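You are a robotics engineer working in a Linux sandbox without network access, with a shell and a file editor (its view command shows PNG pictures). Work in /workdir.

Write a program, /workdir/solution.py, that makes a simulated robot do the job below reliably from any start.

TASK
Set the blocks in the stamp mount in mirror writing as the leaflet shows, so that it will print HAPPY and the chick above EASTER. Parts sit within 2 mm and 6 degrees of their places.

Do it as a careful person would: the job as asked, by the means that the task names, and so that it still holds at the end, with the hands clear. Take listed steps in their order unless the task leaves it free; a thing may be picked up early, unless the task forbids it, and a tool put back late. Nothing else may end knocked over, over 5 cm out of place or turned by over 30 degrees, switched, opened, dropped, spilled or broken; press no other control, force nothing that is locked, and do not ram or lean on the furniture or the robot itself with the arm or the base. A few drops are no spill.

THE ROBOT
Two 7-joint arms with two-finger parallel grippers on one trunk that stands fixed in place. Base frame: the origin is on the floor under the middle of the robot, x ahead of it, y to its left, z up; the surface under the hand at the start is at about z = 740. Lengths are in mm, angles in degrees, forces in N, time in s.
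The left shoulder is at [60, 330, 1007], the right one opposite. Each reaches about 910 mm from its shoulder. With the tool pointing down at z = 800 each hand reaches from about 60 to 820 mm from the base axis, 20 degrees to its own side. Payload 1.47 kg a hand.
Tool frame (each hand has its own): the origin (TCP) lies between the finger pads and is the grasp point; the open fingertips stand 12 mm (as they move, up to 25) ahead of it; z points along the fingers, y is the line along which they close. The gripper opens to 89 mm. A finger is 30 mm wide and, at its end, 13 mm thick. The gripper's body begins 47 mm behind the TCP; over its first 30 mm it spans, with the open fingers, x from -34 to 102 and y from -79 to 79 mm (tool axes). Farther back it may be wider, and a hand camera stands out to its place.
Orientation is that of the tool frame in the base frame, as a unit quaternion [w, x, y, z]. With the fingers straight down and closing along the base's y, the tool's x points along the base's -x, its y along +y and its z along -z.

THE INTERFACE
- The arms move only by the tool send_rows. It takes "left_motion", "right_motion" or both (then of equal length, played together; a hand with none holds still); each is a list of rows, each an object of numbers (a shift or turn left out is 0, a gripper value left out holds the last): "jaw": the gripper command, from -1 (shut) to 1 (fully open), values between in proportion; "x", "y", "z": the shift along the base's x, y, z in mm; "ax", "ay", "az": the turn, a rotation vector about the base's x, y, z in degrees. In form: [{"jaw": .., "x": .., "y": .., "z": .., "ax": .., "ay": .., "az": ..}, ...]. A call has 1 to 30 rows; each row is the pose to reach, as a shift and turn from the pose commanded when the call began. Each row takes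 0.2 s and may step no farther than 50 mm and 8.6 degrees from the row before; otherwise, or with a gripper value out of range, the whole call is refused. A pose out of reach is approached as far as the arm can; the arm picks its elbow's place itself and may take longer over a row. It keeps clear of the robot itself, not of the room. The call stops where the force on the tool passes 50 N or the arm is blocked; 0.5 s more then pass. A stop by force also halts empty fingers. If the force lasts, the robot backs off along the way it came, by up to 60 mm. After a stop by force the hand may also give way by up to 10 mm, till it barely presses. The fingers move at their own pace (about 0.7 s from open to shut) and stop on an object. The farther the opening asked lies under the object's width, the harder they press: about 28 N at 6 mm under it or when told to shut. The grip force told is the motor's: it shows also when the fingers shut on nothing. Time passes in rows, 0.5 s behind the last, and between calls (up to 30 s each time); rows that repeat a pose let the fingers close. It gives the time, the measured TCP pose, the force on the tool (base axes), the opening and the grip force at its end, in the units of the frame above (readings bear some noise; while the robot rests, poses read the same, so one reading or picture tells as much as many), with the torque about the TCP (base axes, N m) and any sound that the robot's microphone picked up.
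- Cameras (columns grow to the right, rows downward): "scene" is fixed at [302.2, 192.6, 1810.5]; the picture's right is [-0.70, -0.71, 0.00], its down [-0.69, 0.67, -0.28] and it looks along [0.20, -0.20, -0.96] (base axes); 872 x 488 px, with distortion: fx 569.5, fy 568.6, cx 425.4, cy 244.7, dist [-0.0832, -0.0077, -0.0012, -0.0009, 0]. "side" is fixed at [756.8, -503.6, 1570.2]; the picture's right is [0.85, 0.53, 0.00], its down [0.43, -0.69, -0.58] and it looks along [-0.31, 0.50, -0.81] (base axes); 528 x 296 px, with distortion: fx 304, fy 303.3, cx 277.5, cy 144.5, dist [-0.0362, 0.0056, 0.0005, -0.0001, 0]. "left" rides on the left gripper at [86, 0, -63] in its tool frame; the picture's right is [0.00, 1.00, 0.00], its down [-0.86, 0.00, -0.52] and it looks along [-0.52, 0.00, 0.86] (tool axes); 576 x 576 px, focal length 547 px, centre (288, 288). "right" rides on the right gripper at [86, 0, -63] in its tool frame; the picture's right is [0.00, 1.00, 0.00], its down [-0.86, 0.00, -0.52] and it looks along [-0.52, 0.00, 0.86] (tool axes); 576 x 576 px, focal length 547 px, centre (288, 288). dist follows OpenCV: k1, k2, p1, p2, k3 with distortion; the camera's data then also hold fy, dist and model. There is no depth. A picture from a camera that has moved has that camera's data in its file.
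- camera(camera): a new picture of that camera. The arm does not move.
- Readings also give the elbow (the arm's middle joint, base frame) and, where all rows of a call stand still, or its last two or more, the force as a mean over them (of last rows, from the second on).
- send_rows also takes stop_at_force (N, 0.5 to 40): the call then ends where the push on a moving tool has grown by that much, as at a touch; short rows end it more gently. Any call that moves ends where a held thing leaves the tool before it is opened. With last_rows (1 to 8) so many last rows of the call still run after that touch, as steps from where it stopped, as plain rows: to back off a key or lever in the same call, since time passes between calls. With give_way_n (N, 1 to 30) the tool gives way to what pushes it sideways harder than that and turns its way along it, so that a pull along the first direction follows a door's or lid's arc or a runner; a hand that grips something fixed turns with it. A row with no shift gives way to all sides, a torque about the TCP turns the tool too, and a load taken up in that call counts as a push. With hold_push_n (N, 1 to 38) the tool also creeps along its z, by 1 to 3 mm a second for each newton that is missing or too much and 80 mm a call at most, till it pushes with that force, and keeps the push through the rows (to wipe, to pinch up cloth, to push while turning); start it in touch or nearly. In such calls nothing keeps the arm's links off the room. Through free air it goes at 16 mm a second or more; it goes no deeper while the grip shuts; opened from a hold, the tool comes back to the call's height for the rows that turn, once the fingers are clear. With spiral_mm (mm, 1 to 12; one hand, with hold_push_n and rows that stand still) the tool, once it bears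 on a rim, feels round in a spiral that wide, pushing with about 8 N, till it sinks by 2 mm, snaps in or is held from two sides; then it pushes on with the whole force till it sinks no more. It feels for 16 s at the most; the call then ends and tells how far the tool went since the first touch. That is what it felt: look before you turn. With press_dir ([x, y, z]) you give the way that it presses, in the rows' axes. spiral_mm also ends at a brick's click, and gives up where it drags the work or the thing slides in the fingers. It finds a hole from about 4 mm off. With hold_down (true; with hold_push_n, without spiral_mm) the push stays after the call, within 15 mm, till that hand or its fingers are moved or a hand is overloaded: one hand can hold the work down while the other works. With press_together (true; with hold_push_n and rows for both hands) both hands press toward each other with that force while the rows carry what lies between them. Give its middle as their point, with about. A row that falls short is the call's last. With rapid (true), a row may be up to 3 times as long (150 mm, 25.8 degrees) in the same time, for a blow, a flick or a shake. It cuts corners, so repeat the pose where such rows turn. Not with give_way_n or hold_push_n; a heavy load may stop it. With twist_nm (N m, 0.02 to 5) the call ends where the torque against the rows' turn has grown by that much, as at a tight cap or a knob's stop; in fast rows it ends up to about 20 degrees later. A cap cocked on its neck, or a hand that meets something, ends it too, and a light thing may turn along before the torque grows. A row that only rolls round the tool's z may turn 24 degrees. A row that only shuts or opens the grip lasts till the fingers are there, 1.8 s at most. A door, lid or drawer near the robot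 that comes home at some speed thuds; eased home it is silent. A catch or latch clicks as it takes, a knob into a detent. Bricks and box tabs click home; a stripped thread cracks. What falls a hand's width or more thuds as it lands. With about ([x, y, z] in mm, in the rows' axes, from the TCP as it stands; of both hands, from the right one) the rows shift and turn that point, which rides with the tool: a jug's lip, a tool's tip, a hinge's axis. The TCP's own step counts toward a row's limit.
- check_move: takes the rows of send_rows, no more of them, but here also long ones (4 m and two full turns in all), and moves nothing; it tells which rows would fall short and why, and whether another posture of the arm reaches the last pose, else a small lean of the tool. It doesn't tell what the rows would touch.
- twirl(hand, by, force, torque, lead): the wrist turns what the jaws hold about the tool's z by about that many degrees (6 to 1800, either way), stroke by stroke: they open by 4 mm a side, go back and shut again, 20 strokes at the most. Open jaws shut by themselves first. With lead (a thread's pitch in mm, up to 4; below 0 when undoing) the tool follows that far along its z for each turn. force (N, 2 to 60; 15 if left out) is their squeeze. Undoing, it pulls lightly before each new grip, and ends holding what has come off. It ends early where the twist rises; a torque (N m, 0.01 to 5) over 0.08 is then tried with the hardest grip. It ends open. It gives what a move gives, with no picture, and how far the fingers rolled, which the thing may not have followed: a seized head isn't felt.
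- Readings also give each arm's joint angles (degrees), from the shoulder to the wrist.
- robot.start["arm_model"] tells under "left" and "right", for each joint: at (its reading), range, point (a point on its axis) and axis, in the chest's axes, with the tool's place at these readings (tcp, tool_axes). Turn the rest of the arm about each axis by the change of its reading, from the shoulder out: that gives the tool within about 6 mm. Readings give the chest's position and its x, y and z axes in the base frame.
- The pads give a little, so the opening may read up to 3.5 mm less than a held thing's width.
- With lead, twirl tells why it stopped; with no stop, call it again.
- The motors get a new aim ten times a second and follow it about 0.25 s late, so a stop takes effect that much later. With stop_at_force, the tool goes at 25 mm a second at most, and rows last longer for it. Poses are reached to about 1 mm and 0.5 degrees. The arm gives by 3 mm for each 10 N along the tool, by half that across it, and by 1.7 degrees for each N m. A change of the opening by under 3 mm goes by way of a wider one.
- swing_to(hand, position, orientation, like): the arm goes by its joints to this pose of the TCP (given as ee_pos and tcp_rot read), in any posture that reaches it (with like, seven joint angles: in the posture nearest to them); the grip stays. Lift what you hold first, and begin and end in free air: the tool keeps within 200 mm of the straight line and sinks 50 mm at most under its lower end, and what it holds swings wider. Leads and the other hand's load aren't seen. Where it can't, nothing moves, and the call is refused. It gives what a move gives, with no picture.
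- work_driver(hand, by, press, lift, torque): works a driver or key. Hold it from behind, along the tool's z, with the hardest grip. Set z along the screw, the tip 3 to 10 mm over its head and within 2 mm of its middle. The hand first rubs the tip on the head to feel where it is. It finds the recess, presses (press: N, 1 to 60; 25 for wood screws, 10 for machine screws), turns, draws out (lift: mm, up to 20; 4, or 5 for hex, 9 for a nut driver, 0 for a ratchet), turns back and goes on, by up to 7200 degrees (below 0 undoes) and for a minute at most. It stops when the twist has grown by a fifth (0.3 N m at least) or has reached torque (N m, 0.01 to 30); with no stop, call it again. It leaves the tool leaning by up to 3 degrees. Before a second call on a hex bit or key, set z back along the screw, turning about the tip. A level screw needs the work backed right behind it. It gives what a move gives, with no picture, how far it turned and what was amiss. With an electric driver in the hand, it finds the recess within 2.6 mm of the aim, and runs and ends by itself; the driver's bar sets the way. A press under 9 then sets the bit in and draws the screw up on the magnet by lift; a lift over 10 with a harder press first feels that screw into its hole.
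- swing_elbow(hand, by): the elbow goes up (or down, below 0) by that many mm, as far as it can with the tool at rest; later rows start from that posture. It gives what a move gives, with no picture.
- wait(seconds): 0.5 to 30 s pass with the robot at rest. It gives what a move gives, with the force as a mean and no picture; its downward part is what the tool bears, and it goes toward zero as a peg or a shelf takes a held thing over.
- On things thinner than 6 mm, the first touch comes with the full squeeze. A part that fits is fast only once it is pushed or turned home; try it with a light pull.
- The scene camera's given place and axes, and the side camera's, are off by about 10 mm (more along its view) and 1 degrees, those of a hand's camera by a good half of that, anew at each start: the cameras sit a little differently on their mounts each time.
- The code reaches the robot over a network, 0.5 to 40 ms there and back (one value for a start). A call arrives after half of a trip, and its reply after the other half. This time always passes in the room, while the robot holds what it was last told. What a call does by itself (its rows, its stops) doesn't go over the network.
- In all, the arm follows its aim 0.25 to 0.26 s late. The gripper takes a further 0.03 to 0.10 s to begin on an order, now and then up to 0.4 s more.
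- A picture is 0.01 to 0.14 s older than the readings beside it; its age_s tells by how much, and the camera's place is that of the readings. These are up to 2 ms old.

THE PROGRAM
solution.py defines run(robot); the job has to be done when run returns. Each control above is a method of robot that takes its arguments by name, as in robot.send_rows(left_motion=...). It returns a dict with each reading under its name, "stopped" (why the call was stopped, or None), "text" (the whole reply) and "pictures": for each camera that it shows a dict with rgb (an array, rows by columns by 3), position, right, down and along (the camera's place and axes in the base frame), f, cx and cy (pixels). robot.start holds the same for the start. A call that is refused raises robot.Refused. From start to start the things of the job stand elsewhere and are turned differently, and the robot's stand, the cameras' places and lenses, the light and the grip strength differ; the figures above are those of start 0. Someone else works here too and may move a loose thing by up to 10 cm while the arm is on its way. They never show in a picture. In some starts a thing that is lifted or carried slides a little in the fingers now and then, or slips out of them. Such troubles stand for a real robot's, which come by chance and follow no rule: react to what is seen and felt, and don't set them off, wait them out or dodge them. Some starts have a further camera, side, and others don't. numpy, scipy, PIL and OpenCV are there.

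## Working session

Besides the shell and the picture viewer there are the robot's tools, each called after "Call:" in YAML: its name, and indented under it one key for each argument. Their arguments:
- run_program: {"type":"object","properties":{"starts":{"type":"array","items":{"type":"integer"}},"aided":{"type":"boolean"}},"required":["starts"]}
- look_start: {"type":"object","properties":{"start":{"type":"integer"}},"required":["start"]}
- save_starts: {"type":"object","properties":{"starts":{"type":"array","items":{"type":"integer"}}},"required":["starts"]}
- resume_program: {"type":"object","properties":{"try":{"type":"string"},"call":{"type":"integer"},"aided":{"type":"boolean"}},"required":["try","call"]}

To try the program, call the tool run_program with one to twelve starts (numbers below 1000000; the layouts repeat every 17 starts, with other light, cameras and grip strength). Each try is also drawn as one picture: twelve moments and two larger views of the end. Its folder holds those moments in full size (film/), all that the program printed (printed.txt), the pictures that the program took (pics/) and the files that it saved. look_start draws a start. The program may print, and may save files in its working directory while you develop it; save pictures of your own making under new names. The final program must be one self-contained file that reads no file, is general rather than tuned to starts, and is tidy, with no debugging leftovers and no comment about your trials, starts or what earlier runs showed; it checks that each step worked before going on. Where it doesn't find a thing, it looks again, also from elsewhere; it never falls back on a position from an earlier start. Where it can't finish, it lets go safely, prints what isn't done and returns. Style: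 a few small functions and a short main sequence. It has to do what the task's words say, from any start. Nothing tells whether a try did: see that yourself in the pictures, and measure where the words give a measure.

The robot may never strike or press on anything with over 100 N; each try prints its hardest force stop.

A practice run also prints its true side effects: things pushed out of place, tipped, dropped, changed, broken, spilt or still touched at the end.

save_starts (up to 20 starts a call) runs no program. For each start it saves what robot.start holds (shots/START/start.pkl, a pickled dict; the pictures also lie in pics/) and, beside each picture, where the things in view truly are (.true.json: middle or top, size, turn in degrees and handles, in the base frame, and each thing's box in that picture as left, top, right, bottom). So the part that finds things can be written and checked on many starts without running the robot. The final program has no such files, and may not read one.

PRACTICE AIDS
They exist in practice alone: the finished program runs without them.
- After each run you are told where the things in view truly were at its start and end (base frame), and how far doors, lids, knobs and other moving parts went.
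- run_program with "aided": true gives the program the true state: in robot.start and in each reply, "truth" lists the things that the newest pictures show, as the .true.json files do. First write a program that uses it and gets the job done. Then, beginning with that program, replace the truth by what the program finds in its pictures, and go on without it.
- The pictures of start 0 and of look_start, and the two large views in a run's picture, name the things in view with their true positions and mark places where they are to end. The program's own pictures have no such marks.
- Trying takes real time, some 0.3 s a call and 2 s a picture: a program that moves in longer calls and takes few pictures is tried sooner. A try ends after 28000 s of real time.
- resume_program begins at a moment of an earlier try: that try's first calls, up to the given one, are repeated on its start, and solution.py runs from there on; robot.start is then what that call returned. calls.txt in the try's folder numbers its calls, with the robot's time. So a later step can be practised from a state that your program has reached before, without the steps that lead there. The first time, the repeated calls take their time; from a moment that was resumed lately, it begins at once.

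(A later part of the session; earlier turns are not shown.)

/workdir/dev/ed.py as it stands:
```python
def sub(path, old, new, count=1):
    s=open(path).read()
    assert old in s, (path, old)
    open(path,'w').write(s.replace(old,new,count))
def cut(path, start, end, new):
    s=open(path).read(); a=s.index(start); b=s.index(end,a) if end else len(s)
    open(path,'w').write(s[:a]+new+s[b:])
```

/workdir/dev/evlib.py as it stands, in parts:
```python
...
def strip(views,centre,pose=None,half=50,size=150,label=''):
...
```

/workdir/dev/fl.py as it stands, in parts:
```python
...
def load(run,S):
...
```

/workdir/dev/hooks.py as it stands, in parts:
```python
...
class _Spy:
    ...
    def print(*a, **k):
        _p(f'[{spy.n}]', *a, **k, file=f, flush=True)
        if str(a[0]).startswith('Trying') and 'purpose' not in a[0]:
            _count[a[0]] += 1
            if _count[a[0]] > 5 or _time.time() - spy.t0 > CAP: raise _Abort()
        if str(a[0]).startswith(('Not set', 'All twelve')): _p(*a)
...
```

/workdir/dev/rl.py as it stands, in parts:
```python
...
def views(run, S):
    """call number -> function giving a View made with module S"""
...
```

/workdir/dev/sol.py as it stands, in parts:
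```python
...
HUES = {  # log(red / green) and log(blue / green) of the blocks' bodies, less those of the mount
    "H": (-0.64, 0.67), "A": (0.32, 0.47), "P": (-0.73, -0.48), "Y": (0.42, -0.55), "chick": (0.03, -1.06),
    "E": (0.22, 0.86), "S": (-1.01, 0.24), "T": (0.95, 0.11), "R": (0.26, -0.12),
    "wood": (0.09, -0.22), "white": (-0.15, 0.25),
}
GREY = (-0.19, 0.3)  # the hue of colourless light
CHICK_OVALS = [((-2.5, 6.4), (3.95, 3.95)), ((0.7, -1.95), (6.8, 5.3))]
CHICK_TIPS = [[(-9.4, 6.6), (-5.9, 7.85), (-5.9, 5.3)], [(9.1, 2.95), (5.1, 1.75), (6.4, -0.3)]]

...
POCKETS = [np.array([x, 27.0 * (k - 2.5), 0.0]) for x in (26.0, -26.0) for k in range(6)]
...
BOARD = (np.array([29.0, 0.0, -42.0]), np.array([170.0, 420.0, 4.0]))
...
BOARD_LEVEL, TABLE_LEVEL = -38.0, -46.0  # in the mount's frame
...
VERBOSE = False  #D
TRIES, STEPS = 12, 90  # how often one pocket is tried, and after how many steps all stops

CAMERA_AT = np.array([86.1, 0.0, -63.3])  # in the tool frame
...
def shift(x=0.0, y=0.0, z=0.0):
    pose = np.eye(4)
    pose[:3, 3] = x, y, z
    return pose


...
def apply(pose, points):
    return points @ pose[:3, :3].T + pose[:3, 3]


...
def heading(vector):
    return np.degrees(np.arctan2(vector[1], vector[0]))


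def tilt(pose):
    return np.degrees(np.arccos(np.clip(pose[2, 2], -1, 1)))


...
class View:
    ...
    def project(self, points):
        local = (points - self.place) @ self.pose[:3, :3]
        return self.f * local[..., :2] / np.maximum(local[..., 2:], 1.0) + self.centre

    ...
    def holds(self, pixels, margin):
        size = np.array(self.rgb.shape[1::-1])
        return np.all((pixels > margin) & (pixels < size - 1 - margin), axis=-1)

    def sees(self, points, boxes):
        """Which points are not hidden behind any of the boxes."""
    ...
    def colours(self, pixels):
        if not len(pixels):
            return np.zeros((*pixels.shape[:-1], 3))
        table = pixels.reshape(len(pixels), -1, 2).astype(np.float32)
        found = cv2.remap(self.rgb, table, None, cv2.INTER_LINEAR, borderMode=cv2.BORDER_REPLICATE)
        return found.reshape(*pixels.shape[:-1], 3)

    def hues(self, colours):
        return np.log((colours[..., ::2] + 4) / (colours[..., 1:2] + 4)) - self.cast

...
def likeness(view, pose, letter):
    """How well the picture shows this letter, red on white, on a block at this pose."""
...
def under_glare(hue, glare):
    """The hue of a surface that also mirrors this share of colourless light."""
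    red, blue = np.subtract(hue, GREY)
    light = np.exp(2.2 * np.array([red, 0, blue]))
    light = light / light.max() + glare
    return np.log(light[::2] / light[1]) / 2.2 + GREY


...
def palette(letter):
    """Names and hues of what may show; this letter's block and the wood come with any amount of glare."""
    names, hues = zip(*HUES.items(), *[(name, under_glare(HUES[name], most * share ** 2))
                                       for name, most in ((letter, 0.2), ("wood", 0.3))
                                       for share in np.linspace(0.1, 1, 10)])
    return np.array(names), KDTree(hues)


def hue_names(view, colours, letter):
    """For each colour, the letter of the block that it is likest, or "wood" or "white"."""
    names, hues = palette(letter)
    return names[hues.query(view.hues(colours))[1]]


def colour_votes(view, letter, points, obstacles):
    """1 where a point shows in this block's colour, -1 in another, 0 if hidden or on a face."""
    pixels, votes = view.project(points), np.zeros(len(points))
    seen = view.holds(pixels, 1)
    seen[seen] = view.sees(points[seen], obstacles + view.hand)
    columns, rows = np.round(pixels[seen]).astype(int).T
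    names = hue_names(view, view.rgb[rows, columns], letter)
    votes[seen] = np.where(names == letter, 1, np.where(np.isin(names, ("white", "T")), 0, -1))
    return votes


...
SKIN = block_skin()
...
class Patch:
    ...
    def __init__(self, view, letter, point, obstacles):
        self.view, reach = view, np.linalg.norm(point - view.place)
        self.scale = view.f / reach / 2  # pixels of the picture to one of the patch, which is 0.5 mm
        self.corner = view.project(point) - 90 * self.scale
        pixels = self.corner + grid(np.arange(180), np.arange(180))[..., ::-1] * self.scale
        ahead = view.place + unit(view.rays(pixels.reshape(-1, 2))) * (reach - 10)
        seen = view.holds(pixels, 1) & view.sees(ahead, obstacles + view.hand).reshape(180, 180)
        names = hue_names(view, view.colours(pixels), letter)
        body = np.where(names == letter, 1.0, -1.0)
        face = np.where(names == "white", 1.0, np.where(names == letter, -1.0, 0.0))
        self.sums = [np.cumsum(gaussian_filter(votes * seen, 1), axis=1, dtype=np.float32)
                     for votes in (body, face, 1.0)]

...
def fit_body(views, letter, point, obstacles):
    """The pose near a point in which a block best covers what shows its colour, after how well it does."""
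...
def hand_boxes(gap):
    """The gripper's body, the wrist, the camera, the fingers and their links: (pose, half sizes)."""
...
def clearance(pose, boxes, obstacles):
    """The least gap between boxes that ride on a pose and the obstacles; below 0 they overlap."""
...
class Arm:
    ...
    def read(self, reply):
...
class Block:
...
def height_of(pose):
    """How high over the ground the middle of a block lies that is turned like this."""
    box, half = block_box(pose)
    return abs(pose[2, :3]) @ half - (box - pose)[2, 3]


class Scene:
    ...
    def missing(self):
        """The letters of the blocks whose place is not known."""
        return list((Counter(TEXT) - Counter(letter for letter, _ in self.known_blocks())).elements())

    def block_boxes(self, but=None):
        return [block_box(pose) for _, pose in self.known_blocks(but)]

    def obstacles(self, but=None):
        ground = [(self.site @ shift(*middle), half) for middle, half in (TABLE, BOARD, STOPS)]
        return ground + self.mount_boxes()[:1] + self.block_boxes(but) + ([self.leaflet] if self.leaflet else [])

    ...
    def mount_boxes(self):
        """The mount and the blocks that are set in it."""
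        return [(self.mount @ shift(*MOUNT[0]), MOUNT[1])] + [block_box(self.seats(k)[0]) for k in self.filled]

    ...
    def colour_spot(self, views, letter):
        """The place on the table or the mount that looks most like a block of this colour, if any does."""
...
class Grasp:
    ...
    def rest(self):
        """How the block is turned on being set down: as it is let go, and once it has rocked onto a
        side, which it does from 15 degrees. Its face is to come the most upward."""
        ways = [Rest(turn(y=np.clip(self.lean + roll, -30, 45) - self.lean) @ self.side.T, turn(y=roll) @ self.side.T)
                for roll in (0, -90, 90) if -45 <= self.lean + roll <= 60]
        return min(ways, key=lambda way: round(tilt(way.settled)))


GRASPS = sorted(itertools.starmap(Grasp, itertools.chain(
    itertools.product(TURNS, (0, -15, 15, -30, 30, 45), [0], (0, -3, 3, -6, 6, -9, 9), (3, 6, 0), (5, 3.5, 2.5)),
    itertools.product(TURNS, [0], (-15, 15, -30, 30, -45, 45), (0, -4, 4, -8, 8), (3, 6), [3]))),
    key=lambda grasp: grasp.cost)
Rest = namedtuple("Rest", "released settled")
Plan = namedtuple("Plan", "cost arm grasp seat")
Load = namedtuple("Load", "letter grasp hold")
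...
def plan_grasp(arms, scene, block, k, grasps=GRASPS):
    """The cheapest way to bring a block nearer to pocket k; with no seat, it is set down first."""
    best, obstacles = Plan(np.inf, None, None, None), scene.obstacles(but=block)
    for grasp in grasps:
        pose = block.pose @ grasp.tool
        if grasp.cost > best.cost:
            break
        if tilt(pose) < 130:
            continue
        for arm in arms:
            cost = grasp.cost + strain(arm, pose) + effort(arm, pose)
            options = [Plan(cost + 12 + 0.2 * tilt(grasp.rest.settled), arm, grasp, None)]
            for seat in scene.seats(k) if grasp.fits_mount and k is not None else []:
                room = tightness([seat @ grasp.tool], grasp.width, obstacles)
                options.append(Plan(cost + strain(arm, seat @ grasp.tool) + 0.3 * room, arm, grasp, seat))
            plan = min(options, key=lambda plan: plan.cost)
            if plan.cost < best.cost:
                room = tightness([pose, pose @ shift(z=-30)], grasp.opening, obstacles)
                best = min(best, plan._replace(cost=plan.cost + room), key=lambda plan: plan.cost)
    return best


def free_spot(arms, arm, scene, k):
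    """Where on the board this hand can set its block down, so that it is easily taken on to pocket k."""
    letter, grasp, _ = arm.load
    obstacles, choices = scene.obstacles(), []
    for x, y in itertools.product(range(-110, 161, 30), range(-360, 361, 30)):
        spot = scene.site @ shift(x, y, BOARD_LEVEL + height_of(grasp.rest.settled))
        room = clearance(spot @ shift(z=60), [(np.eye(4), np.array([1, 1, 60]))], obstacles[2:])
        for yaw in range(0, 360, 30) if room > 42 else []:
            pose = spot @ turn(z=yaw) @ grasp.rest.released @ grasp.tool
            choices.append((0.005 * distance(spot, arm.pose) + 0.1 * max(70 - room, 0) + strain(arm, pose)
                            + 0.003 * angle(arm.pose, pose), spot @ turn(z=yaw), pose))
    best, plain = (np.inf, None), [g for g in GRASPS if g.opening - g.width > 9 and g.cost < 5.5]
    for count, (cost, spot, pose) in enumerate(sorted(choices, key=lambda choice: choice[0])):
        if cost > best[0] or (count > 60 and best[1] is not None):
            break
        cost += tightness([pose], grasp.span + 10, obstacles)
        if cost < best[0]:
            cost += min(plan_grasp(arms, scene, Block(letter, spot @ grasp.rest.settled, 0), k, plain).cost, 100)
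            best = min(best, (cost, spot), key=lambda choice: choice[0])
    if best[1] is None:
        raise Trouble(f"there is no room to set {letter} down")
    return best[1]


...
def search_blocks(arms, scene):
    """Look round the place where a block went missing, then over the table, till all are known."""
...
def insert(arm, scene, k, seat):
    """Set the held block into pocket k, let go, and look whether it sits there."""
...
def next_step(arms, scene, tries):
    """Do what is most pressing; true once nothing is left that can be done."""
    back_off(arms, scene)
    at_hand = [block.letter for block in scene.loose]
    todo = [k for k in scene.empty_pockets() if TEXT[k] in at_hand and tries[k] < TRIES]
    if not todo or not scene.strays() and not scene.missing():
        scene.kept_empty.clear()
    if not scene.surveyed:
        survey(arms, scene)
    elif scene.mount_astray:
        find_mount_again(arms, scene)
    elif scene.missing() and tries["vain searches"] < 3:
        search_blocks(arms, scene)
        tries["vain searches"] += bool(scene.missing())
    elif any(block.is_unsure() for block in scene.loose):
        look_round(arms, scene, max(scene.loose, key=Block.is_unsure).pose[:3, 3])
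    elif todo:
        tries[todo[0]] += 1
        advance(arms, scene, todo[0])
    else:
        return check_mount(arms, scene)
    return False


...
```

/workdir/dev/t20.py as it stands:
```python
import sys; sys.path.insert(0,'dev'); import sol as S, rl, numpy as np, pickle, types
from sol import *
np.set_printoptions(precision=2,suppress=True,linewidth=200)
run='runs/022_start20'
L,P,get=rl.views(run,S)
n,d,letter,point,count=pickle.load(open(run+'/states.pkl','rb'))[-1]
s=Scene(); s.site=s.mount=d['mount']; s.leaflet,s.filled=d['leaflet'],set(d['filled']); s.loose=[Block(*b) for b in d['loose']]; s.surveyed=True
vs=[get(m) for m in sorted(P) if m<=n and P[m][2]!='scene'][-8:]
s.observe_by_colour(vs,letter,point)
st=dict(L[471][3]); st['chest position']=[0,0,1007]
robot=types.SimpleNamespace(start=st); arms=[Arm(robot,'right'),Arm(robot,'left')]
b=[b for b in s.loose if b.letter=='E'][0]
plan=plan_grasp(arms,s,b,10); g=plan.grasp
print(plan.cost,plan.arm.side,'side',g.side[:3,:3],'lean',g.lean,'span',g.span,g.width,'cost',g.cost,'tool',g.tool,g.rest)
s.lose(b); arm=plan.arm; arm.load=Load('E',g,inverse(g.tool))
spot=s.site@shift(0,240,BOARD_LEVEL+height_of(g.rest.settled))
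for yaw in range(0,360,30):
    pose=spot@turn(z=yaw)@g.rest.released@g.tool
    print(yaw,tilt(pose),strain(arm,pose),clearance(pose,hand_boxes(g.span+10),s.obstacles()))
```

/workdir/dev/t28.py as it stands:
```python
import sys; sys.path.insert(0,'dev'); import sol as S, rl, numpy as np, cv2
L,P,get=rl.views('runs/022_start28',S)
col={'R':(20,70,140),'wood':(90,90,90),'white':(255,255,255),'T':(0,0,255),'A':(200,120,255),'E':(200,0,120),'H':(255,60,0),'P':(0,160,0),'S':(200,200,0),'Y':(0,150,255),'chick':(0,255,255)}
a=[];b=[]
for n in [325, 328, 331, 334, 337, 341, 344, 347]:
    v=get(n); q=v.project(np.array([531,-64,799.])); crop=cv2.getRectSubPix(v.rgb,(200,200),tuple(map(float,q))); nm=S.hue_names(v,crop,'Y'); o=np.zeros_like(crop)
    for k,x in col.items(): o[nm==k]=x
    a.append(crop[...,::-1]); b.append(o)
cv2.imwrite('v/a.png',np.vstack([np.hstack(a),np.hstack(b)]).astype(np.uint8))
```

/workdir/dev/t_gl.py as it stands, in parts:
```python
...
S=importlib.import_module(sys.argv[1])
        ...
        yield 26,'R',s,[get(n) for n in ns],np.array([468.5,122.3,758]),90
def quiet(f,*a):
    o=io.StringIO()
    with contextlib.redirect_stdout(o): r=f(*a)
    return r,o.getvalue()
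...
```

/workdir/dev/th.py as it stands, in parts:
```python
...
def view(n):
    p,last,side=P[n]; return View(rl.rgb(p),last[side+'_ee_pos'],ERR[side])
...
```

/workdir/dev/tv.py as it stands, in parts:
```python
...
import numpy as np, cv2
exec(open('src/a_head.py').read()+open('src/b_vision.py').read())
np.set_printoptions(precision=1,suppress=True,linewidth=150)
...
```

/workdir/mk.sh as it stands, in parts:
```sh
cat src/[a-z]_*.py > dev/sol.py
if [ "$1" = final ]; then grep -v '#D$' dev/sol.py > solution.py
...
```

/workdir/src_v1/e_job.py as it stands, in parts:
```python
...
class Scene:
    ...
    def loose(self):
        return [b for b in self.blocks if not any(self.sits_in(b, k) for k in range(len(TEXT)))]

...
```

```bash
cd /workdir && python3 dev/t28.py && cat dev/rl.py dev/hooks.py
```

```text
import pickle, glob, os, cv2, numpy as np
def load(run):
    """call number -> (picture dict with rgb, last reading before it, side)"""
    L=pickle.load(open(f'{run}/log.pkl','rb'))
    files=sorted((f for f in glob.glob(f'{run}/pics/*.png') if not os.path.basename(f).startswith('000_')), key=lambda f:int(os.path.basename(f).split('_')[0]))
    cams=[e for e in L if e[1]=='camera']
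    files=files[len(files)-len(cams):]
    out={}; last=None; i=0
    for n,name,k,r in L:
        if name=='camera':
            p=dict(r['pictures'][k['camera']]); p['file']=files[i]; i+=1
            out[n]=(p,last,k['camera'])
        elif 'left_ee_pos' in r: last=r
    return L,out
def rgb(p):
    p=dict(p); p['rgb']=cv2.imread(p['file'])[...,::-1].copy(); return p
def views(run, S):
    """call number -> function giving a View made with module S"""
    import re
    L,P=load(run)
    f=run+'/debug.txt' if os.path.exists(run+'/debug.txt') else run+'/printed.txt'
    err={s:np.array([float(x) for x in e.split()]) for s,e in re.findall(r'calibrated (\w+) \[([^\]]*)\]',open(f).read())}
    cast={s:np.array([float(x) for x in e.split()]) for s,e in re.findall(r'cast (\w+) \[([^\]]*)\]',open(f).read())}
    def get(n):
        p,last,side=P[n]
        return S.View(rgb(p),np.array(last[f'{side}_ee_pos']),last[f'{side}_finger_gap'],err[side],cast.get(side,np.array([0.23,-0.31])))
    return L,P,get


# ---- development hooks
import pickle as _pickle, time as _time
np.set_printoptions(precision=2, suppress=True, linewidth=200)
_run = run
CAP = globals().get("CAP", 4000)
class _Abort(BaseException): pass
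class _Spy:
    def __init__(s, robot):
        s._r, s.log, s.n = robot, [], 0
        s.t0 = _time.time()
        s.start, s.Refused = robot.start, robot.Refused
    def __getattr__(s, name):
        def call(**kw):
            if _time.time() - s.t0 > CAP: raise _Abort()
            rep = getattr(s._r, name)(**kw)
            s.n += 1
            keep = dict(rep)
            if 'pictures' in keep:
                keep['pictures'] = {c: {a: b for a, b in p.items() if a != 'rgb'} for c, p in rep['pictures'].items()}
            s.log.append((s.n, name, kw, keep))
            return rep
        return call
_states, _count = [], Counter()
_obc = Scene.observe_by_colour
def _obc2(self, views, letter, point):
    import copy
    _states.append((_spy.n, copy.deepcopy(self), letter, point, len(views)))
    return _obc(self, views, letter, point)
Scene.observe_by_colour = _obc2
def run(robot):
    global print, _spy
    import builtins; _spy = spy = _Spy(robot); _p = builtins.print
    f = open('debug.txt', 'w')
    def print(*a, **k):
        _p(f'[{spy.n}]', *a, **k, file=f, flush=True)
        if str(a[0]).startswith('Trying') and 'purpose' not in a[0]:
            _count[a[0]] += 1
            if _count[a[0]] > 5 or _time.time() - spy.t0 > CAP: raise _Abort()
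        if str(a[0]).startswith(('Not set', 'All twelve')): _p(*a)
    t0 = _time.process_time()
    try:
        _run(spy)
    except _Abort:
        _p('ABORTED'); _p('ABORTED', file=f)
    finally:
        _p('cpu', round(_time.process_time() - t0), 'real', round(_time.time() - spy.t0), file=f); f.close()
        _pickle.dump(spy.log, open('log.pkl', 'wb'))
        _pickle.dump([(n, dict(mount=s.mount, leaflet=s.leaflet, filled=s.filled, loose=[(b.letter, b.pose, b.reach) for b in s.loose]), l, p, c) for n, s, l, p, c in _states], open('states.pkl', 'wb'))
```

View /workdir/v/a.png

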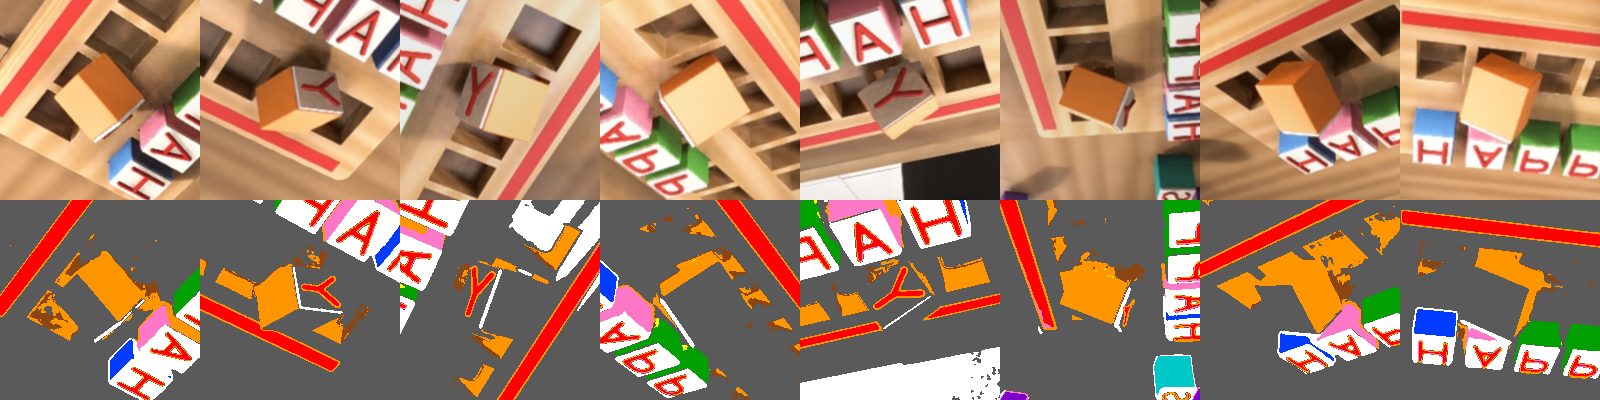

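```bash
cd /workdir && cat > dev/t28b.py <<'EOF'
import sys; sys.path.insert(0,'dev'); import sol as S, rl, numpy as np, cv2, pickle
np.set_printoptions(precision=2,suppress=True,linewidth=200)
L,P,get=rl.views('runs/022_start28',S)
pts={325:[(85,115),(115,80),(30,60)],328:[(110,122),(125,90),(75,100),(170,150)],331:[(118,105),(70,120),(100,30)],334:[(110,105),(90,70),(150,170)],337:[(112,122),(75,95),(30,150)],344:[(110,108),(70,95),(40,120)],347:[(100,105),(110,68),(50,120)]}
for n,ps in pts.items():
    v=get(n); q=v.project(np.array([531,-64,799.])); crop=cv2.getRectSubPix(v.rgb,(200,200),tuple(map(float,q)))
    for x,y in ps:
        c=crop[y-2:y+3,x-2:x+3].mean((0,1)); print(n,(x,y),c.round(),v.hues(c))
print(S.HUES['Y'],[S.under_glare(S.HUES['Y'],g) for g in (0.05,0.1,0.2,0.3)])
print([ (s[0],s[2],s[3],s[4]) for s in pickle.load(open('runs/022_start28/states.pkl','rb'))])
EOF
python3 dev/t28b.py; grep -n -A40 'CHAOS Y' runs/022_start28/debug.txt | head -70
```

```text
325 (85, 115) [255. 210. 143.] [-0.01 -0.09]
325 (115, 80) [191. 102.  39.] [ 0.41 -0.61]
325 (30, 60) [249.  78.  69.] [0.93 0.17]
328 (110, 122) [255. 204. 136.] [ 0.02 -0.11]
328 (125, 90) [120.  63.  53.] [0.41 0.12]
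328 (75, 100) [196. 105.  41.] [ 0.41 -0.61]
328 (170, 150) [241. 191. 136.] [ 0.03 -0.06]
331 (118, 105) [235. 203. 148.] [-0.06 -0.03]
331 (70, 120) [152. 124. 104.] [0.   0.12]
331 (100, 30) [234. 205. 169.] [-0.07  0.09]
334 (110, 105) [253. 222. 166.] [-0.07 -0.  ]
334 (90, 70) [170.  80.  28.] [ 0.53 -0.7 ]
334 (150, 170) [249. 208. 159.] [-0.03  0.02]
337 (112, 122) [250. 215. 157.] [-0.05 -0.03]
337 (75, 95) [147. 119.  97.] [0.   0.09]
337 (30, 150) [152. 117.  92.] [0.06 0.05]
344 (110, 108) [159.  79.  29.] [ 0.47 -0.63]
344 (70, 95) [249. 195. 127.] [ 0.04 -0.14]
344 (40, 120) [238. 190. 139.] [ 0.02 -0.02]
347 (100, 105) [255. 219. 157.] [-0.05 -0.04]
347 (110, 68) [178.  84.  28.] [ 0.52 -0.74]
347 (50, 120) [ 99. 152. 217.] [-0.62  0.63]
(0.42, -0.55) [array([ 0.36, -0.26]), array([ 0.32, -0.13]), array([0.24, 0.  ]), array([0.19, 0.07])]
[(228, 'P', array([640.59, 140.1 , 757.16]), 8), (267, 'P', array([591.43, 245.02, 757.22]), 8)]
111:[321] CHAOS Y [530.2 -43.2 860.2] ([531.0, -64.0, 799.0], -137.0, 65)
112-[321] Trying again, as Y was dropped on purpose.
113-[325]    search [530.2  -43.2  778.12] 90 ['Y']
114-[328]    search [530.2  -43.2  778.12] 180 ['Y']
115-[331]    search [530.2  -43.2  778.12] 270 ['Y']
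116-[334]    search [530.2  -43.2  778.12] 325 ['Y']
117-[337]    search [530.2  -43.2  778.12] 225 ['Y']
118-[339]    elbow (array([ 25.4,  54.3,  40.6,  52.3, -41.5, 100.2, -27.6]), [278.6, -184.9, 1145.0], 492.5) [ 25.3  54.2  40.6  52.4 -41.4 100.1 -27.5] [281.7, -188.0, 1145.8] 494.0 [-0.5   0.37  0.45] None
119-[341]    search [530.2  -43.2  778.12] 135 ['Y']
120-[344]    search [530.2  -43.2  778.12] 75 ['Y']
121-[347]    search [530.2  -43.2  778.12] 25 ['Y']
122-[347]    spot Y [423.67  90.77 757.92] 0.19
123-[347]    spot Y [423.67  90.77 757.92] 0.19
124-[352]    search [ 620.98 -134.94  747.99] 40 ['Y']
125-[355]    search [ 460.98 -135.19  748.52] 40 ['Y']
126-[358]    search [ 621.32 -354.94  748.21] 40 ['Y']
127-[361]    search [ 461.32 -355.18  748.74] 40 ['Y']
128-[365]    search [ 620.98 -134.94  747.99] 220 ['Y']
129-[368]    search [ 460.98 -135.19  748.52] 220 ['Y']
130-[371]    search [ 621.32 -354.94  748.21] 220 ['Y']
131-[374]    search [ 461.32 -355.18  748.74] 220 ['Y']
132-[379]    search [620.64  85.06 747.78] 40 ['Y']
133-[382]    search [460.64  84.81 748.3 ] 40 ['Y']
134-[385]    search [620.3  305.06 747.56] 40 ['Y']
135-[388]    search [460.31 304.81 748.09] 40 ['Y']
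136-[392]    search [620.64  85.06 747.78] 220 ['Y']
137-[395]    search [460.64  84.81 748.3 ] 220 ['Y']
138-[398]    search [620.3  305.06 747.56] 220 ['Y']
139-[401]    search [460.31 304.81 748.09] 220 ['Y']
140-[401]    spot Y [529.03 -49.03 802.71] 0.2
141-[406]    search [530.2  -43.2  778.12] 90 ['Y']
142-[409]    search [530.2  -43.2  778.12] 180 ['Y']
143-[412]    search [530.2  -43.2  778.12] 270 ['Y']
144-[415]    search [530.2  -43.2  778.12] 325 ['Y']
145-[418]    search [530.2  -43.2  778.12] 225 ['Y']
146-[420]    elbow (array([ 37.7,  49.3,  12.5,  53.3, -21.2,  94.6, -35.2]), [253.5, -165.9, 1156.9], 615.2) [ 37.7  49.3  12.5  53.3 -21.2  94.6 -35.1] [253.5, -165.9, 1156.9] 616.0 [-0.48  0.31 -0.4 ] None
147-[422]    search [530.2  -43.2  778.12] 135 ['Y']
148-[425]    search [530.2  -43.2  778.12] 75 ['Y']
149-[428]    search [530.2  -43.2  778.12] 25 ['Y']
150-[428]    spot Y [529.03 -49.03 802.71] 0.17
151-[428]    spot Y [529.03 -49.03 802.71] 0.17
```

```bash
cd /workdir && cp -r src src_v8_start && python3 - <<'EOF'
import sys; sys.path.insert(0,'dev')
from ed import sub
sub('dev/t_gl.py','''def quiet(f,*a):''','''    g=rl.views('runs/022_start28',S)[2]; d=pickle.load(open('runs/022_start28/states.pkl','rb'))[-1][1]
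    for ns in ([325,328,331,334,337,341,344,347],[406,409,412,415,418,422,425,428]):
        s=S.Scene(); s.site=s.mount=d['mount']; s.leaflet,s.filled=d['leaflet'],{0,1,2,3}; s.loose=[S.Block(*b) for b in d['loose'] if b[0] not in 'HPY']
        yield 28,'Y',s,[g(n) for n in ns],np.array([531,-64,799.]),65
def quiet(f,*a):''')
s=open('dev/sol.py').read()
s=s.replace('''    return names[hues.query(view.hues(colours))[1]]''','''    found = names[hues.query(view.hues(colours))[1]]
    return np.where((found == "wood") & (colours.max(axis=-1) > BURNT), "burnt", found)''')
s=s.replace('np.isin(names, ("white", "T"))','np.isin(names, ("white", "T", "burnt"))')
s=s.replace('''body = np.where(names == letter, 1.0, -1.0)''','''body = np.where(names == letter, 1.0, np.where(names == "burnt", BV, -1.0))''')
for name,b,bv in (('x1',232,0.0),('x2',243,0.0),('x3',232,-0.3)):
    open(f'dev/{name}.py','w').write(s+f'\nBURNT, BV = {b}, {bv}\n')
EOF
(python3 dev/t_gl.py sol > v/gl_sol.txt 2>&1; python3 dev/t_gl.py x1 > v/gl_x1.txt 2>&1) & (python3 dev/t_gl.py x2 > v/gl_x2.txt 2>&1); wait; for f in sol x1 x2; do echo == $f; cat v/gl_$f.txt; done
```

```text
== sol
 0 Y     spot 0.63 off    8 fit 0.78 err  0.7 tilt   -0 | false 0.28 E 0.00 | 0.2 3.0s
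 1 chick spot 0.61 off    8 fit 0.89 err  0.8 tilt    1 | false 0.33 E 0.77 | 0.2 2.1s
 2 A     spot 0.64 off    4 fit 0.82 err  0.3 tilt   -0 | false 0.31 E 0.80 | 0.5 2.6s
 3 S     spot 0.63 off    6 fit 0.79 err  0.7 tilt   -2 | false 0.33 E 0.74 | 0.1 1.9s
 4 S     spot 0.62 off   10 fit 0.79 err  0.8 tilt   -1 | false 0.34 E 0.00 | 0.2 1.9s
 5 P     spot 0.63 off   10 fit 0.79 err  0.4 tilt   -1 | false 0.27 chick 0.66 | 0.3 2.2s
 6 chick spot 0.63 off    8 fit 0.76 err  0.4 tilt   -2 | false 0.32 E 0.00 | 0.2 3.0s
 7 chick spot 0.62 off    6 fit 0.82 err  0.4 tilt    0 | false 0.28 R 0.68 | 0.2 2.3s
 8 T     spot 0.6  off    6 fit 0.83 err  3.4 tilt  -33 | false 0.31 E 0.73 | 0.2 3.6s
 9 T     spot 0.69 off    8 fit 0.81 err  1.0 tilt   -1 | false 0.22 E 0.00 | 0.2 2.0s
10 T     spot 0.66 off   10 fit 0.82 err  0.4 tilt   -1 | false 0.33 H 0.48 | 0.1 3.5s
11 R     spot 0.6  off    4 fit 0.78 err  0.8 tilt    1 | false 0.36 Y 0.23 | 0.2 3.8s
12 P     spot 0.67 off    6 fit 0.81 err  1.0 tilt    1 | false 0.32 H 0.00 | 0.2 2.0s
13 P     spot 0.62 off    5 fit 0.83 err  0.9 tilt    0 | false 0.27 A 0.00 | 0.1 3.2s
14 Y     spot 0.64 off    8 fit 0.75 err  0.7 tilt    1 | false 0.33 S 0.82 | 0.1 3.5s
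15 chick spot 0.62 off    6 fit 0.85 err  0.9 tilt    0 | false 0.3 E 0.64 | 0.2 2.3s
16 chick spot 0.63 off    6 fit 0.83 err  0.7 tilt    1 | false 0.32 E 0.00 | 0.3 3.4s
17 E     spot 0.65 off    9 fit 0.80 err  0.6 tilt   -1 | false 0.28 A 0.00 | 0.1 2.4s
18 P     spot 0.63 off    2 fit 0.84 err  0.5 tilt   -1 | false 0.34 S 0.72 | 0.1 3.4s
19 S     spot 0.63 off    9 fit 0.80 err  0.5 tilt    1 | false 0.23 T 0.00 | 0.2 3.0s
20 R     spot 0.63 off    5 fit 0.81 err  0.2 tilt   -1 | false 0.3 Y 0.18 | 0.2 2.5s
26 R     spot 0.63 off    5 fit 0.85 err  1.1 tilt    1 | false 0.41 Y 0.27 | 0.2 2.6s
26 R     spot 0.63 off    5 fit 0.81 err  1.3 tilt   -1 | false 0.31 Y 0.16 | 0.2 2.2s
28 Y     spot 0.16 off   -1 fit 0.14 err  2.1 tilt  -44 | false 0.33 E 0.88 | 0.3 3.7s
28 Y     spot 0.17 off   -1 fit 0.14 err  5.2 tilt  -40 | false 0.32 E 0.73 | 0.2 3.7s
== x1
 0 Y     spot 0.63 off    8 fit 0.78 err  0.7 tilt   -0 | false 0.28 E 0.00 | 0.1 2.6s
 1 chick spot 0.6  off    8 fit 0.89 err  0.9 tilt    1 | false 0.33 E 0.77 | 0.1 1.9s
 2 A     spot 0.64 off    4 fit 0.82 err  0.3 tilt   -0 | false 0.31 E 0.80 | 0.2 2.3s
 3 S     spot 0.63 off    6 fit 0.79 err  0.7 tilt   -2 | false 0.33 E 0.74 | 0.2 2.6s
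 4 S     spot 0.62 off   10 fit 0.79 err  0.8 tilt   -1 | false 0.34 E 0.00 | 0.2 2.8s
 5 P     spot 0.63 off   10 fit 0.79 err  0.4 tilt   -1 | false 0.27 Y 0.75 | 0.1 2.0s
 6 chick spot 0.63 off    8 fit 0.77 err  0.5 tilt   -3 | false 0.32 E 0.00 | 0.2 2.5s
 7 chick spot 0.62 off    6 fit 0.82 err  0.6 tilt   -0 | false 0.28 R 0.68 | 0.2 2.0s
 8 T     spot 0.6  off    6 fit 0.82 err  3.4 tilt  -34 | false 0.31 E 0.73 | 0.2 2.8s
 9 T     spot 0.69 off    8 fit 0.81 err  1.0 tilt   -1 | false 0.22 E 0.00 | 0.2 2.8s
10 T     spot 0.66 off   10 fit 0.82 err  0.4 tilt   -1 | false 0.33 H 0.48 | 0.2 2.4s
11 R     spot 0.6  off    4 fit 0.78 err  0.8 tilt    1 | false 0.36 Y 0.23 | 0.2 2.1s
12 P     spot 0.67 off    6 fit 0.81 err  1.0 tilt    1 | false 0.32 H 0.00 | 0.1 2.0s
13 P     spot 0.62 off    5 fit 0.83 err  0.9 tilt    0 | false 0.27 A 0.00 | 0.1 2.0s
14 Y     spot 0.64 off    8 fit 0.75 err  0.7 tilt    1 | false 0.33 S 0.81 | 0.2 2.1s
15 chick spot 0.62 off    6 fit 0.85 err  0.9 tilt    0 | false 0.3 E 0.63 | 0.2 1.9s
16 chick spot 0.63 off    6 fit 0.83 err  0.6 tilt    1 | false 0.32 E 0.00 | 0.2 2.1s
17 E     spot 0.65 off    9 fit 0.80 err  0.6 tilt   -1 | false 0.28 A 0.00 | 0.1 2.0s
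18 P     spot 0.63 off    2 fit 0.84 err  0.5 tilt   -1 | false 0.34 S 0.72 | 0.1 2.4s
19 S     spot 0.63 off    9 fit 0.81 err  0.6 tilt    2 | false 0.23 T 0.00 | 0.2 2.2s
20 R     spot 0.63 off    5 fit 0.81 err  0.2 tilt   -1 | false 0.3 Y 0.18 | 0.2 2.1s
26 R     spot 0.63 off    5 fit 0.85 err  1.1 tilt    1 | false 0.41 Y 0.27 | 0.2 2.1s
26 R     spot 0.63 off    5 fit 0.81 err  1.3 tilt   -1 | false 0.31 Y 0.16 | 0.2 2.2s
28 Y     spot 0.31 off   13 fit 0.35 err  1.5 tilt   -5 | false 0.33 E 0.88 | 0.2 2.8s
28 Y     spot 0.31 off   13 fit 0.34 err  1.1 tilt   -8 | false 0.32 E 0.85 | 0.2 2.1s
== x2
 0 Y     spot 0.63 off    8 fit 0.78 err  0.7 tilt   -0 | false 0.28 E 0.00 | 0.2 3.4s
 1 chick spot 0.61 off    8 fit 0.89 err  0.8 tilt    1 | false 0.33 E 0.77 | 0.2 3.2s
 2 A     spot 0.64 off    4 fit 0.82 err  0.3 tilt   -0 | false 0.31 E 0.80 | 0.2 2.7s
 3 S     spot 0.63 off    6 fit 0.79 err  0.7 tilt   -2 | false 0.33 E 0.74 | 0.1 1.9s
 4 S     spot 0.62 off   10 fit 0.79 err  0.8 tilt   -1 | false 0.34 E 0.00 | 0.2 2.4s
 5 P     spot 0.63 off   10 fit 0.79 err  0.4 tilt   -1 | false 0.27 Y 0.73 | 0.1 3.2s
 6 chick spot 0.63 off    8 fit 0.77 err  0.5 tilt   -3 | false 0.32 E 0.00 | 0.2 3.1s
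 7 chick spot 0.62 off    6 fit 0.82 err  0.5 tilt    1 | false 0.28 R 0.68 | 0.2 3.0s
 8 T     spot 0.6  off    6 fit 0.83 err  3.4 tilt  -33 | false 0.31 E 0.73 | 0.2 3.1s
 9 T     spot 0.69 off    8 fit 0.81 err  1.0 tilt   -1 | false 0.22 E 0.00 | 0.2 3.5s
10 T     spot 0.66 off   10 fit 0.82 err  0.4 tilt   -1 | false 0.33 H 0.48 | 0.1 2.9s
11 R     spot 0.6  off    4 fit 0.78 err  0.8 tilt    1 | false 0.36 Y 0.23 | 0.2 3.8s
12 P     spot 0.67 off    6 fit 0.81 err  1.0 tilt    1 | false 0.32 H 0.00 | 0.1 3.8s
13 P     spot 0.62 off    5 fit 0.83 err  0.9 tilt    0 | false 0.27 A 0.00 | 0.1 3.6s
14 Y     spot 0.64 off    8 fit 0.75 err  0.7 tilt    1 | false 0.33 S 0.82 | 0.2 2.1s
15 chick spot 0.62 off    6 fit 0.85 err  0.9 tilt    0 | false 0.3 E 0.64 | 0.2 3.3s
16 chick spot 0.63 off    6 fit 0.83 err  0.7 tilt    1 | false 0.32 E 0.00 | 0.2 3.2s
17 E     spot 0.65 off    9 fit 0.80 err  0.6 tilt   -1 | false 0.28 A 0.00 | 0.1 1.8s
18 P     spot 0.63 off    2 fit 0.84 err  0.5 tilt   -1 | false 0.34 S 0.72 | 0.1 3.1s
19 S     spot 0.63 off    9 fit 0.80 err  0.5 tilt    2 | false 0.23 T 0.00 | 0.3 3.1s
20 R     spot 0.63 off    5 fit 0.81 err  0.2 tilt   -1 | false 0.3 Y 0.18 | 0.2 3.2s
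26 R     spot 0.63 off    5 fit 0.85 err  1.1 tilt    1 | false 0.41 Y 0.27 | 0.2 3.5s
26 R     spot 0.63 off    5 fit 0.81 err  1.3 tilt   -1 | false 0.31 Y 0.16 | 0.2 2.8s
28 Y     spot 0.24 off   -1 fit 0.30 err  4.4 tilt  -16 | false 0.33 E 0.88 | 0.2 2.4s
28 Y     spot 0.31 off    9 fit 0.31 err  1.2 tilt   -1 | false 0.32 E 0.73 | 0.2 3.1s
```

```bash
cd /workdir && python3 - <<'EOF'
s=open('dev/sol.py').read()
s=s.replace('''    return names[hues.query(view.hues(colours))[1]]''','''    found = names[hues.query(view.hues(colours))[1]]
    return np.where((found == "wood") & (colours.max(axis=-1) > BURNT), "burnt", found)''')
s=s.replace('np.isin(names, ("white", "T"))','np.isin(names, ("white", "T", "burnt"))')
s=s.replace('''        body = np.where(names == letter, 1.0, -1.0)''','''        seen &= names != "burnt"
        body = np.where(names == letter, 1.0, -1.0)''')
open('dev/x1.py','w').write(s+'\nBURNT = 232\n')
open('dev/t28c.py','w').write('''import sys,importlib; sys.path.insert(0,'dev'); import numpy as np, pickle, rl, itertools
from t_gl import quiet, S
g=rl.views('runs/022_start28',S)[2]; d=pickle.load(open('runs/022_start28/states.pkl','rb'))[-1][1]
c=np.array([531,-64,799.])
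for ns in ([325,328,331,334,337,341,344,347],[406,409,412,415,418,422,425,428]):
    s=S.Scene(); s.site=s.mount=d['mount']; s.leaflet,s.filled=d['leaflet'],{0,1,2,3}; s.loose=[S.Block(*b) for b in d['loose'] if b[0] not in 'HPY']
    vs=[g(n) for n in ns]
    spot,o=quiet(s.colour_spot,vs,'Y'); sc,p=S.fit_body(vs,'Y',spot,s.mount_boxes()[:1]+s.block_boxes()); print(o.strip(),round(sc,2),p[:3,3],S.tilt(p),S.heading(p[:3,2]), [round(S.likeness(v,p,'Y'),2) for v in vs])
    s.loose.append(S.Block('Q',p,100))
    for L in ('Y','R','chick'):
        spot,o=quiet(s.colour_spot,vs,L); pt=np.array([float(x) for x in o[o.index('[')+1:o.index(']')].split()])
        print('  false',o.strip(),round(S.fit_body(vs,L,pt,s.mount_boxes()[:1]+s.block_boxes())[0],2),
          [round(S.fit_body(vs,L,S.apply(s.mount,S.POCKETS[k]+[0,0,12]),s.mount_boxes()[:1]+s.block_boxes())[0],2) for k in (4,6,10)])
''')
EOF
python3 dev/t28c.py x1
```

```text
spot Y [521.9 -56.1 802.7] 0.31 0.56 [530.6 -62.6 797.8] 59.92310896568753 -14.969429588553064 [0.0, 0.0, 0.0, 0.0, 0.0, 0.0, 0.0, 0.0]
  false spot Y [528.9 -42.1 802.7] 0.17 0.62 [np.float32(-0.05), np.float32(0.29), np.float32(-0.18)]
  false spot R [430.6  83.7 757.9] 0.26 0.73 [np.float32(-0.01), np.float32(0.07), np.float32(-0.12)]
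  false spot chick [696.2 287.1 756.8] 0.27 0.0 [np.float32(0.18), np.float32(0.06), np.float32(-0.1)]
spot Y [521.9 -56.1 802.7] 0.31 0.56 [530.5 -63.2 797.6] 57.45887749777172 -11.63534201595349 [0.0, 0.0, 0.0, 0.0, 0.0, 0.0, 0.0, 0.0]
  false spot Y [528.9 -49.1 802.7] 0.23 0.77 [np.float32(-0.05), np.float32(0.47), np.float32(-0.13)]
  false spot R [430.6  83.7 757.9] 0.23 0.73 [np.float32(-0.0), np.float32(0.13), np.float32(-0.22)]
  false spot chick [696.2 287.1 756.8] 0.27 0.0 [np.float32(0.16), np.float32(0.0), np.float32(-0.14)]
```

```bash
cd /workdir && cat > dev/t28d.py <<'EOF'
import sys; sys.path.insert(0,'dev'); import x1 as S, rl, numpy as np, cv2, pickle
np.set_printoptions(precision=1,suppress=True,linewidth=200)
L,P,get=rl.views('runs/022_start28',S); d=pickle.load(open('runs/022_start28/states.pkl','rb'))[-1][1]
print([(b[0],b[1][:3,3]) for b in d['loose']], d['filled'])
s=S.Scene(); s.site=s.mount=d['mount']; s.leaflet,s.filled=d['leaflet'],{0,1,2,3}; s.loose=[S.Block(*b) for b in d['loose'] if b[0] not in 'HPY']
ns=[325, 328, 331, 334, 337, 341, 344, 347]; vs=[get(n) for n in ns]
sc,p=S.fit_body(vs,'Y',s.colour_spot(vs,'Y'),s.mount_boxes()[:1]+s.block_boxes())
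a=[];b=[]
for v in vs:
    im=v.rgb.copy()
    for k,sk in enumerate(S.SKIN[:6]):
        cv2.polylines(im,[np.round(v.project(S.apply(p,sk))).astype(np.int32)],True,(0,255,255) if k==5 else (0,0,0),1)
    q=v.project(np.array([531,-64,799.])); a.append(cv2.getRectSubPix(im,(200,200),tuple(map(float,q)))[...,::-1])
    q=v.project(np.array([430.6,83.7,757.9])); b.append(cv2.getRectSubPix(np.pad(im,((600,600),(600,600),(0,0))),(200,200),tuple(map(float,q+600)))[...,::-1])
cv2.imwrite('v/a.png',np.vstack([np.hstack(a),np.hstack(b)]).astype(np.uint8))
EOF
python3 dev/t28d.py
```

```text
[('E', array([ 432.8, -285.4,  763.1])), ('S', array([ 571.7, -232.2,  763.1])), ('E', array([ 601.1, -297.2,  763.1])), ('Y', array([ 461.3, -128.8,  763.1])), ('T', array([493.3, 150.7, 763.1])), ('R', array([416.9, 102.2, 763.1])), ('chick', array([705. , 303.3, 763.1])), ('A', array([602.6, 146.6, 763.1]))] {0, 1, 2}
   spot Y [521.9 -56.1 802.7] 0.31
```

View /workdir/v/a.png

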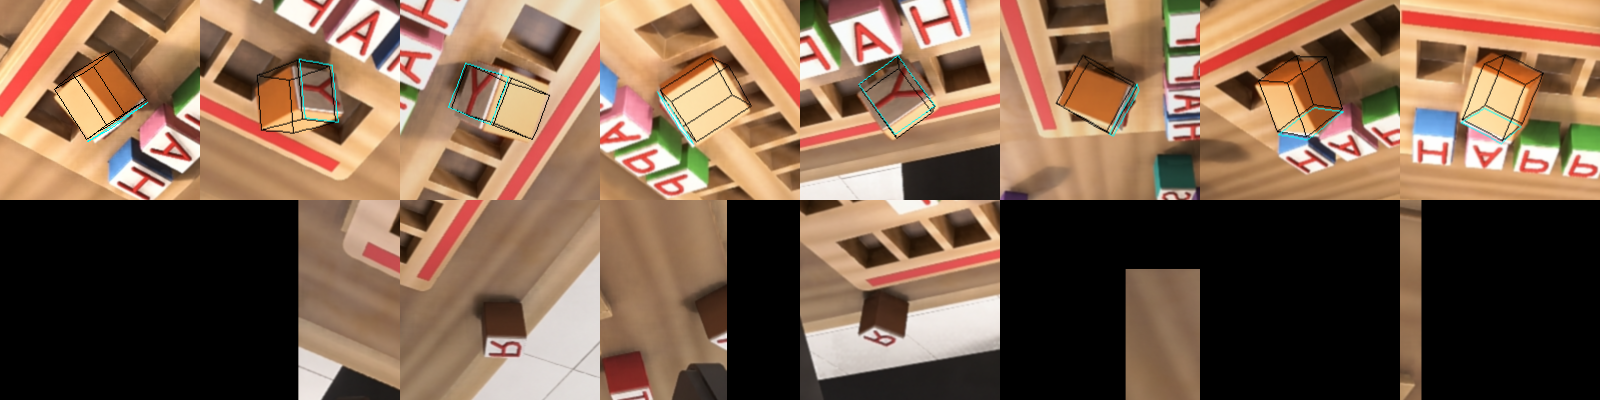

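```bash
cd /workdir && rm -rf src_v8_start && python3 - <<'EOF'
import sys; sys.path.insert(0,'dev')
from ed import sub
sub('src/a_head.py','''GREY = (-0.19, 0.3)  # the hue of colourless light
''','''GREY = (-0.19, 0.3)  # the hue of colourless light
DAZZLING = 232  # from this brightness on, any warm colour looks like wood
''')
sub('src/b_vision.py','''    """For each colour, the letter of the block that it is likest, or "wood" or "white"."""
    names, hues = palette(letter)
    return names[hues.query(view.hues(colours))[1]]''','''    """For each colour, the letter of the block that it is likest, or "wood", "white" or "dazzle"."""
    names, hues = palette(letter)
    found = names[hues.query(view.hues(colours))[1]]
    return np.where((found == "wood") & (colours.max(axis=-1) > DAZZLING), "dazzle", found)''')
sub('src/b_vision.py','''0 if hidden or on a face."""''','''0 if hidden, dazzling or on a face."""''')
sub('src/b_vision.py','''np.isin(names, ("white", "T"))''','''np.isin(names, ("white", "T", "dazzle"))''')
sub('src/b_vision.py','''        seen = view.holds(pixels, 1) & view.sees(ahead, obstacles + view.hand).reshape(180, 180)
        names = hue_names(view, view.colours(pixels), letter)
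''','''        names = hue_names(view, view.colours(pixels), letter)
        seen = view.holds(pixels, 1) & view.sees(ahead, obstacles + view.hand).reshape(180, 180) & (names != "dazzle")
''')
sub('src/e_plan.py','''        return min(ways, key=lambda way: round(tilt(way.settled)))
''','''        return min(ways, key=lambda way: round(tilt(way.settled)))

    @functools.cached_property
    def rest_cost(self):
        """The cost of setting the block down: more if its face stays low or the hand meets the board first."""
        pose = shift(z=BOARD_LEVEL + height_of(self.rest.settled)) @ self.rest.released @ self.tool
        room = clearance(pose, hand_boxes(self.span + 10), [(shift(*BOARD[0]), BOARD[1])])
        return 12 + 0.2 * tilt(self.rest.settled) + 2 * max(1 - room, 0)
''')
sub('src/e_plan.py','''Plan(cost + 12 + 0.2 * tilt(grasp.rest.settled), arm, grasp, None)''','''Plan(cost + grasp.rest_cost, arm, grasp, None)''')
sub('src/e_plan.py','''    obstacles, choices = scene.obstacles(), []
''','''    obstacles, choices = scene.obstacles()[2:], []  # all but the table and the board
''')
sub('src/e_plan.py','''np.array([1, 1, 60]))], obstacles[2:])''','''np.array([1, 1, 60]))], obstacles)''')
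sub('src/f_job.py','''    elif scene.missing() and tries["vain searches"] < 3:
        search_blocks(arms, scene)
        tries["vain searches"] += bool(scene.missing())
''','''    elif scene.missing() and tries[tuple(scene.missing())] < SEARCHES:
        search_blocks(arms, scene)
        tries[tuple(scene.missing())] += 1
''')
sub('src/a_head.py','''TRIES, STEPS = 12, 90  # how often one pocket is tried, and after how many steps all stops
''','''TRIES, SEARCHES = 12, 3  # how often one pocket is tried, and the same blocks are searched for in vain
STEPS = 90  # after so many steps all stops
''')
EOF
sh mk.sh && cat >> dev/t20.py <<'EOF'
import time; t0=time.time(); print(free_spot(arms,arm,s,10)[:3,3], time.time()-t0, g.rest_cost)
EOF
python3 dev/t20.py | tail -16; python3 dev/t_gl.py sol; awk 'length>120' dev/sol.py | grep -v '#D$'; sh mk.sh chaos 0.5 0
```

```text
       [ 1.,  0.,  0.,  0.],
       [ 0., -0.,  1.,  0.],
       [ 0.,  0.,  0.,  1.]]))
0 134.84800156569148 inf 2.492066715011319
30 134.89426201607083 1.4837271506741132 2.492066715011447
60 134.96883556548786 0.0 2.4920667150112834
90 135.05180552805822 0.0 2.4920667150114326
120 135.12092951420826 0.0 2.492066715011269
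150 135.15760941027207 6.3495023376834165 2.492066715011184
180 135.1519512267668 9.130801102950937 2.49206671501128
210 135.10548233463706 5.251083410526607 2.4920667150113687
240 135.03073083678083 0.0 -1.6218049821266618
270 134.9477913645535 0.0 2.4920667150114255
300 134.87887581800808 0.0 -1.621804982126747
330 134.84237387335176 1.960586827575162 2.4920667150112834
[291.41 254.87 763.22] 0.7738931179046631 12.0
 0 Y     spot 0.63 off    8 fit 0.78 err  0.7 tilt   -0 | false 0.28 E 0.00 | 0.2 2.6s
 1 chick spot 0.6  off    8 fit 0.90 err  0.9 tilt    1 | false 0.33 E 0.77 | 0.1 2.0s
 2 A     spot 0.64 off    4 fit 0.82 err  0.3 tilt   -0 | false 0.31 E 0.80 | 0.2 2.5s
 3 S     spot 0.63 off    6 fit 0.79 err  0.7 tilt   -2 | false 0.33 E 0.74 | 0.2 2.5s
 4 S     spot 0.62 off   10 fit 0.79 err  0.8 tilt   -1 | false 0.34 E 0.00 | 0.1 2.0s
 5 P     spot 0.63 off   10 fit 0.79 err  0.4 tilt   -1 | false 0.27 Y 0.75 | 0.2 2.8s
 6 chick spot 0.63 off    8 fit 0.78 err  0.5 tilt   -3 | false 0.32 E 0.00 | 0.2 2.7s
 7 chick spot 0.62 off    6 fit 0.83 err  0.6 tilt   -0 | false 0.28 R 0.68 | 0.2 2.9s
 8 T     spot 0.6  off    6 fit 0.83 err  3.4 tilt  -34 | false 0.31 E 0.73 | 0.2 1.9s
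 9 T     spot 0.69 off    8 fit 0.81 err  1.0 tilt   -1 | false 0.22 E 0.00 | 0.2 2.6s
10 T     spot 0.66 off   10 fit 0.82 err  0.4 tilt   -1 | false 0.33 H 0.48 | 0.2 2.5s
11 R     spot 0.6  off    4 fit 0.78 err  0.8 tilt    1 | false 0.36 Y 0.23 | 0.2 2.5s
12 P     spot 0.67 off    6 fit 0.81 err  1.0 tilt    1 | false 0.32 H 0.00 | 0.2 2.0s
13 P     spot 0.62 off    5 fit 0.83 err  0.9 tilt    0 | false 0.27 A 0.00 | 0.1 2.5s
14 Y     spot 0.64 off    8 fit 0.75 err  0.7 tilt    1 | false 0.33 S 0.81 | 0.1 2.7s
15 chick spot 0.62 off    6 fit 0.85 err  0.9 tilt    0 | false 0.3 E 0.63 | 0.2 2.0s
16 chick spot 0.63 off    6 fit 0.83 err  0.6 tilt    1 | false 0.32 E 0.00 | 0.2 2.6s
17 E     spot 0.65 off    9 fit 0.80 err  0.6 tilt   -1 | false 0.28 A 0.00 | 0.1 2.3s
18 P     spot 0.63 off    2 fit 0.84 err  0.5 tilt   -1 | false 0.34 S 0.72 | 0.2 3.0s
19 S     spot 0.63 off    9 fit 0.80 err  0.6 tilt    2 | false 0.23 T 0.00 | 0.2 2.7s
20 R     spot 0.63 off    5 fit 0.81 err  0.2 tilt   -1 | false 0.3 Y 0.18 | 0.2 2.9s
26 R     spot 0.63 off    5 fit 0.85 err  1.1 tilt    1 | false 0.41 Y 0.27 | 0.2 2.5s
26 R     spot 0.63 off    5 fit 0.81 err  1.3 tilt   -1 | false 0.31 Y 0.16 | 0.2 2.6s
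28 Y     spot 0.31 off   13 fit 0.56 err  1.5 tilt   -5 | false 0.33 E 0.88 | 0.2 2.8s
28 Y     spot 0.31 off   13 fit 0.56 err  1.1 tilt   -8 | false 0.32 E 0.85 | 0.2 2.8s
```

```bash
cd /workdir && ls runs/022_start28 && grep -h "^CHAOS, " runs/022_start28/*.py
```

```text
calls.txt
debug.txt
film
film.png
log.pkl
pics
printed.txt
solution.py
states.pkl
CHAOS, CHAOS_SEED = 0.55, 7
```

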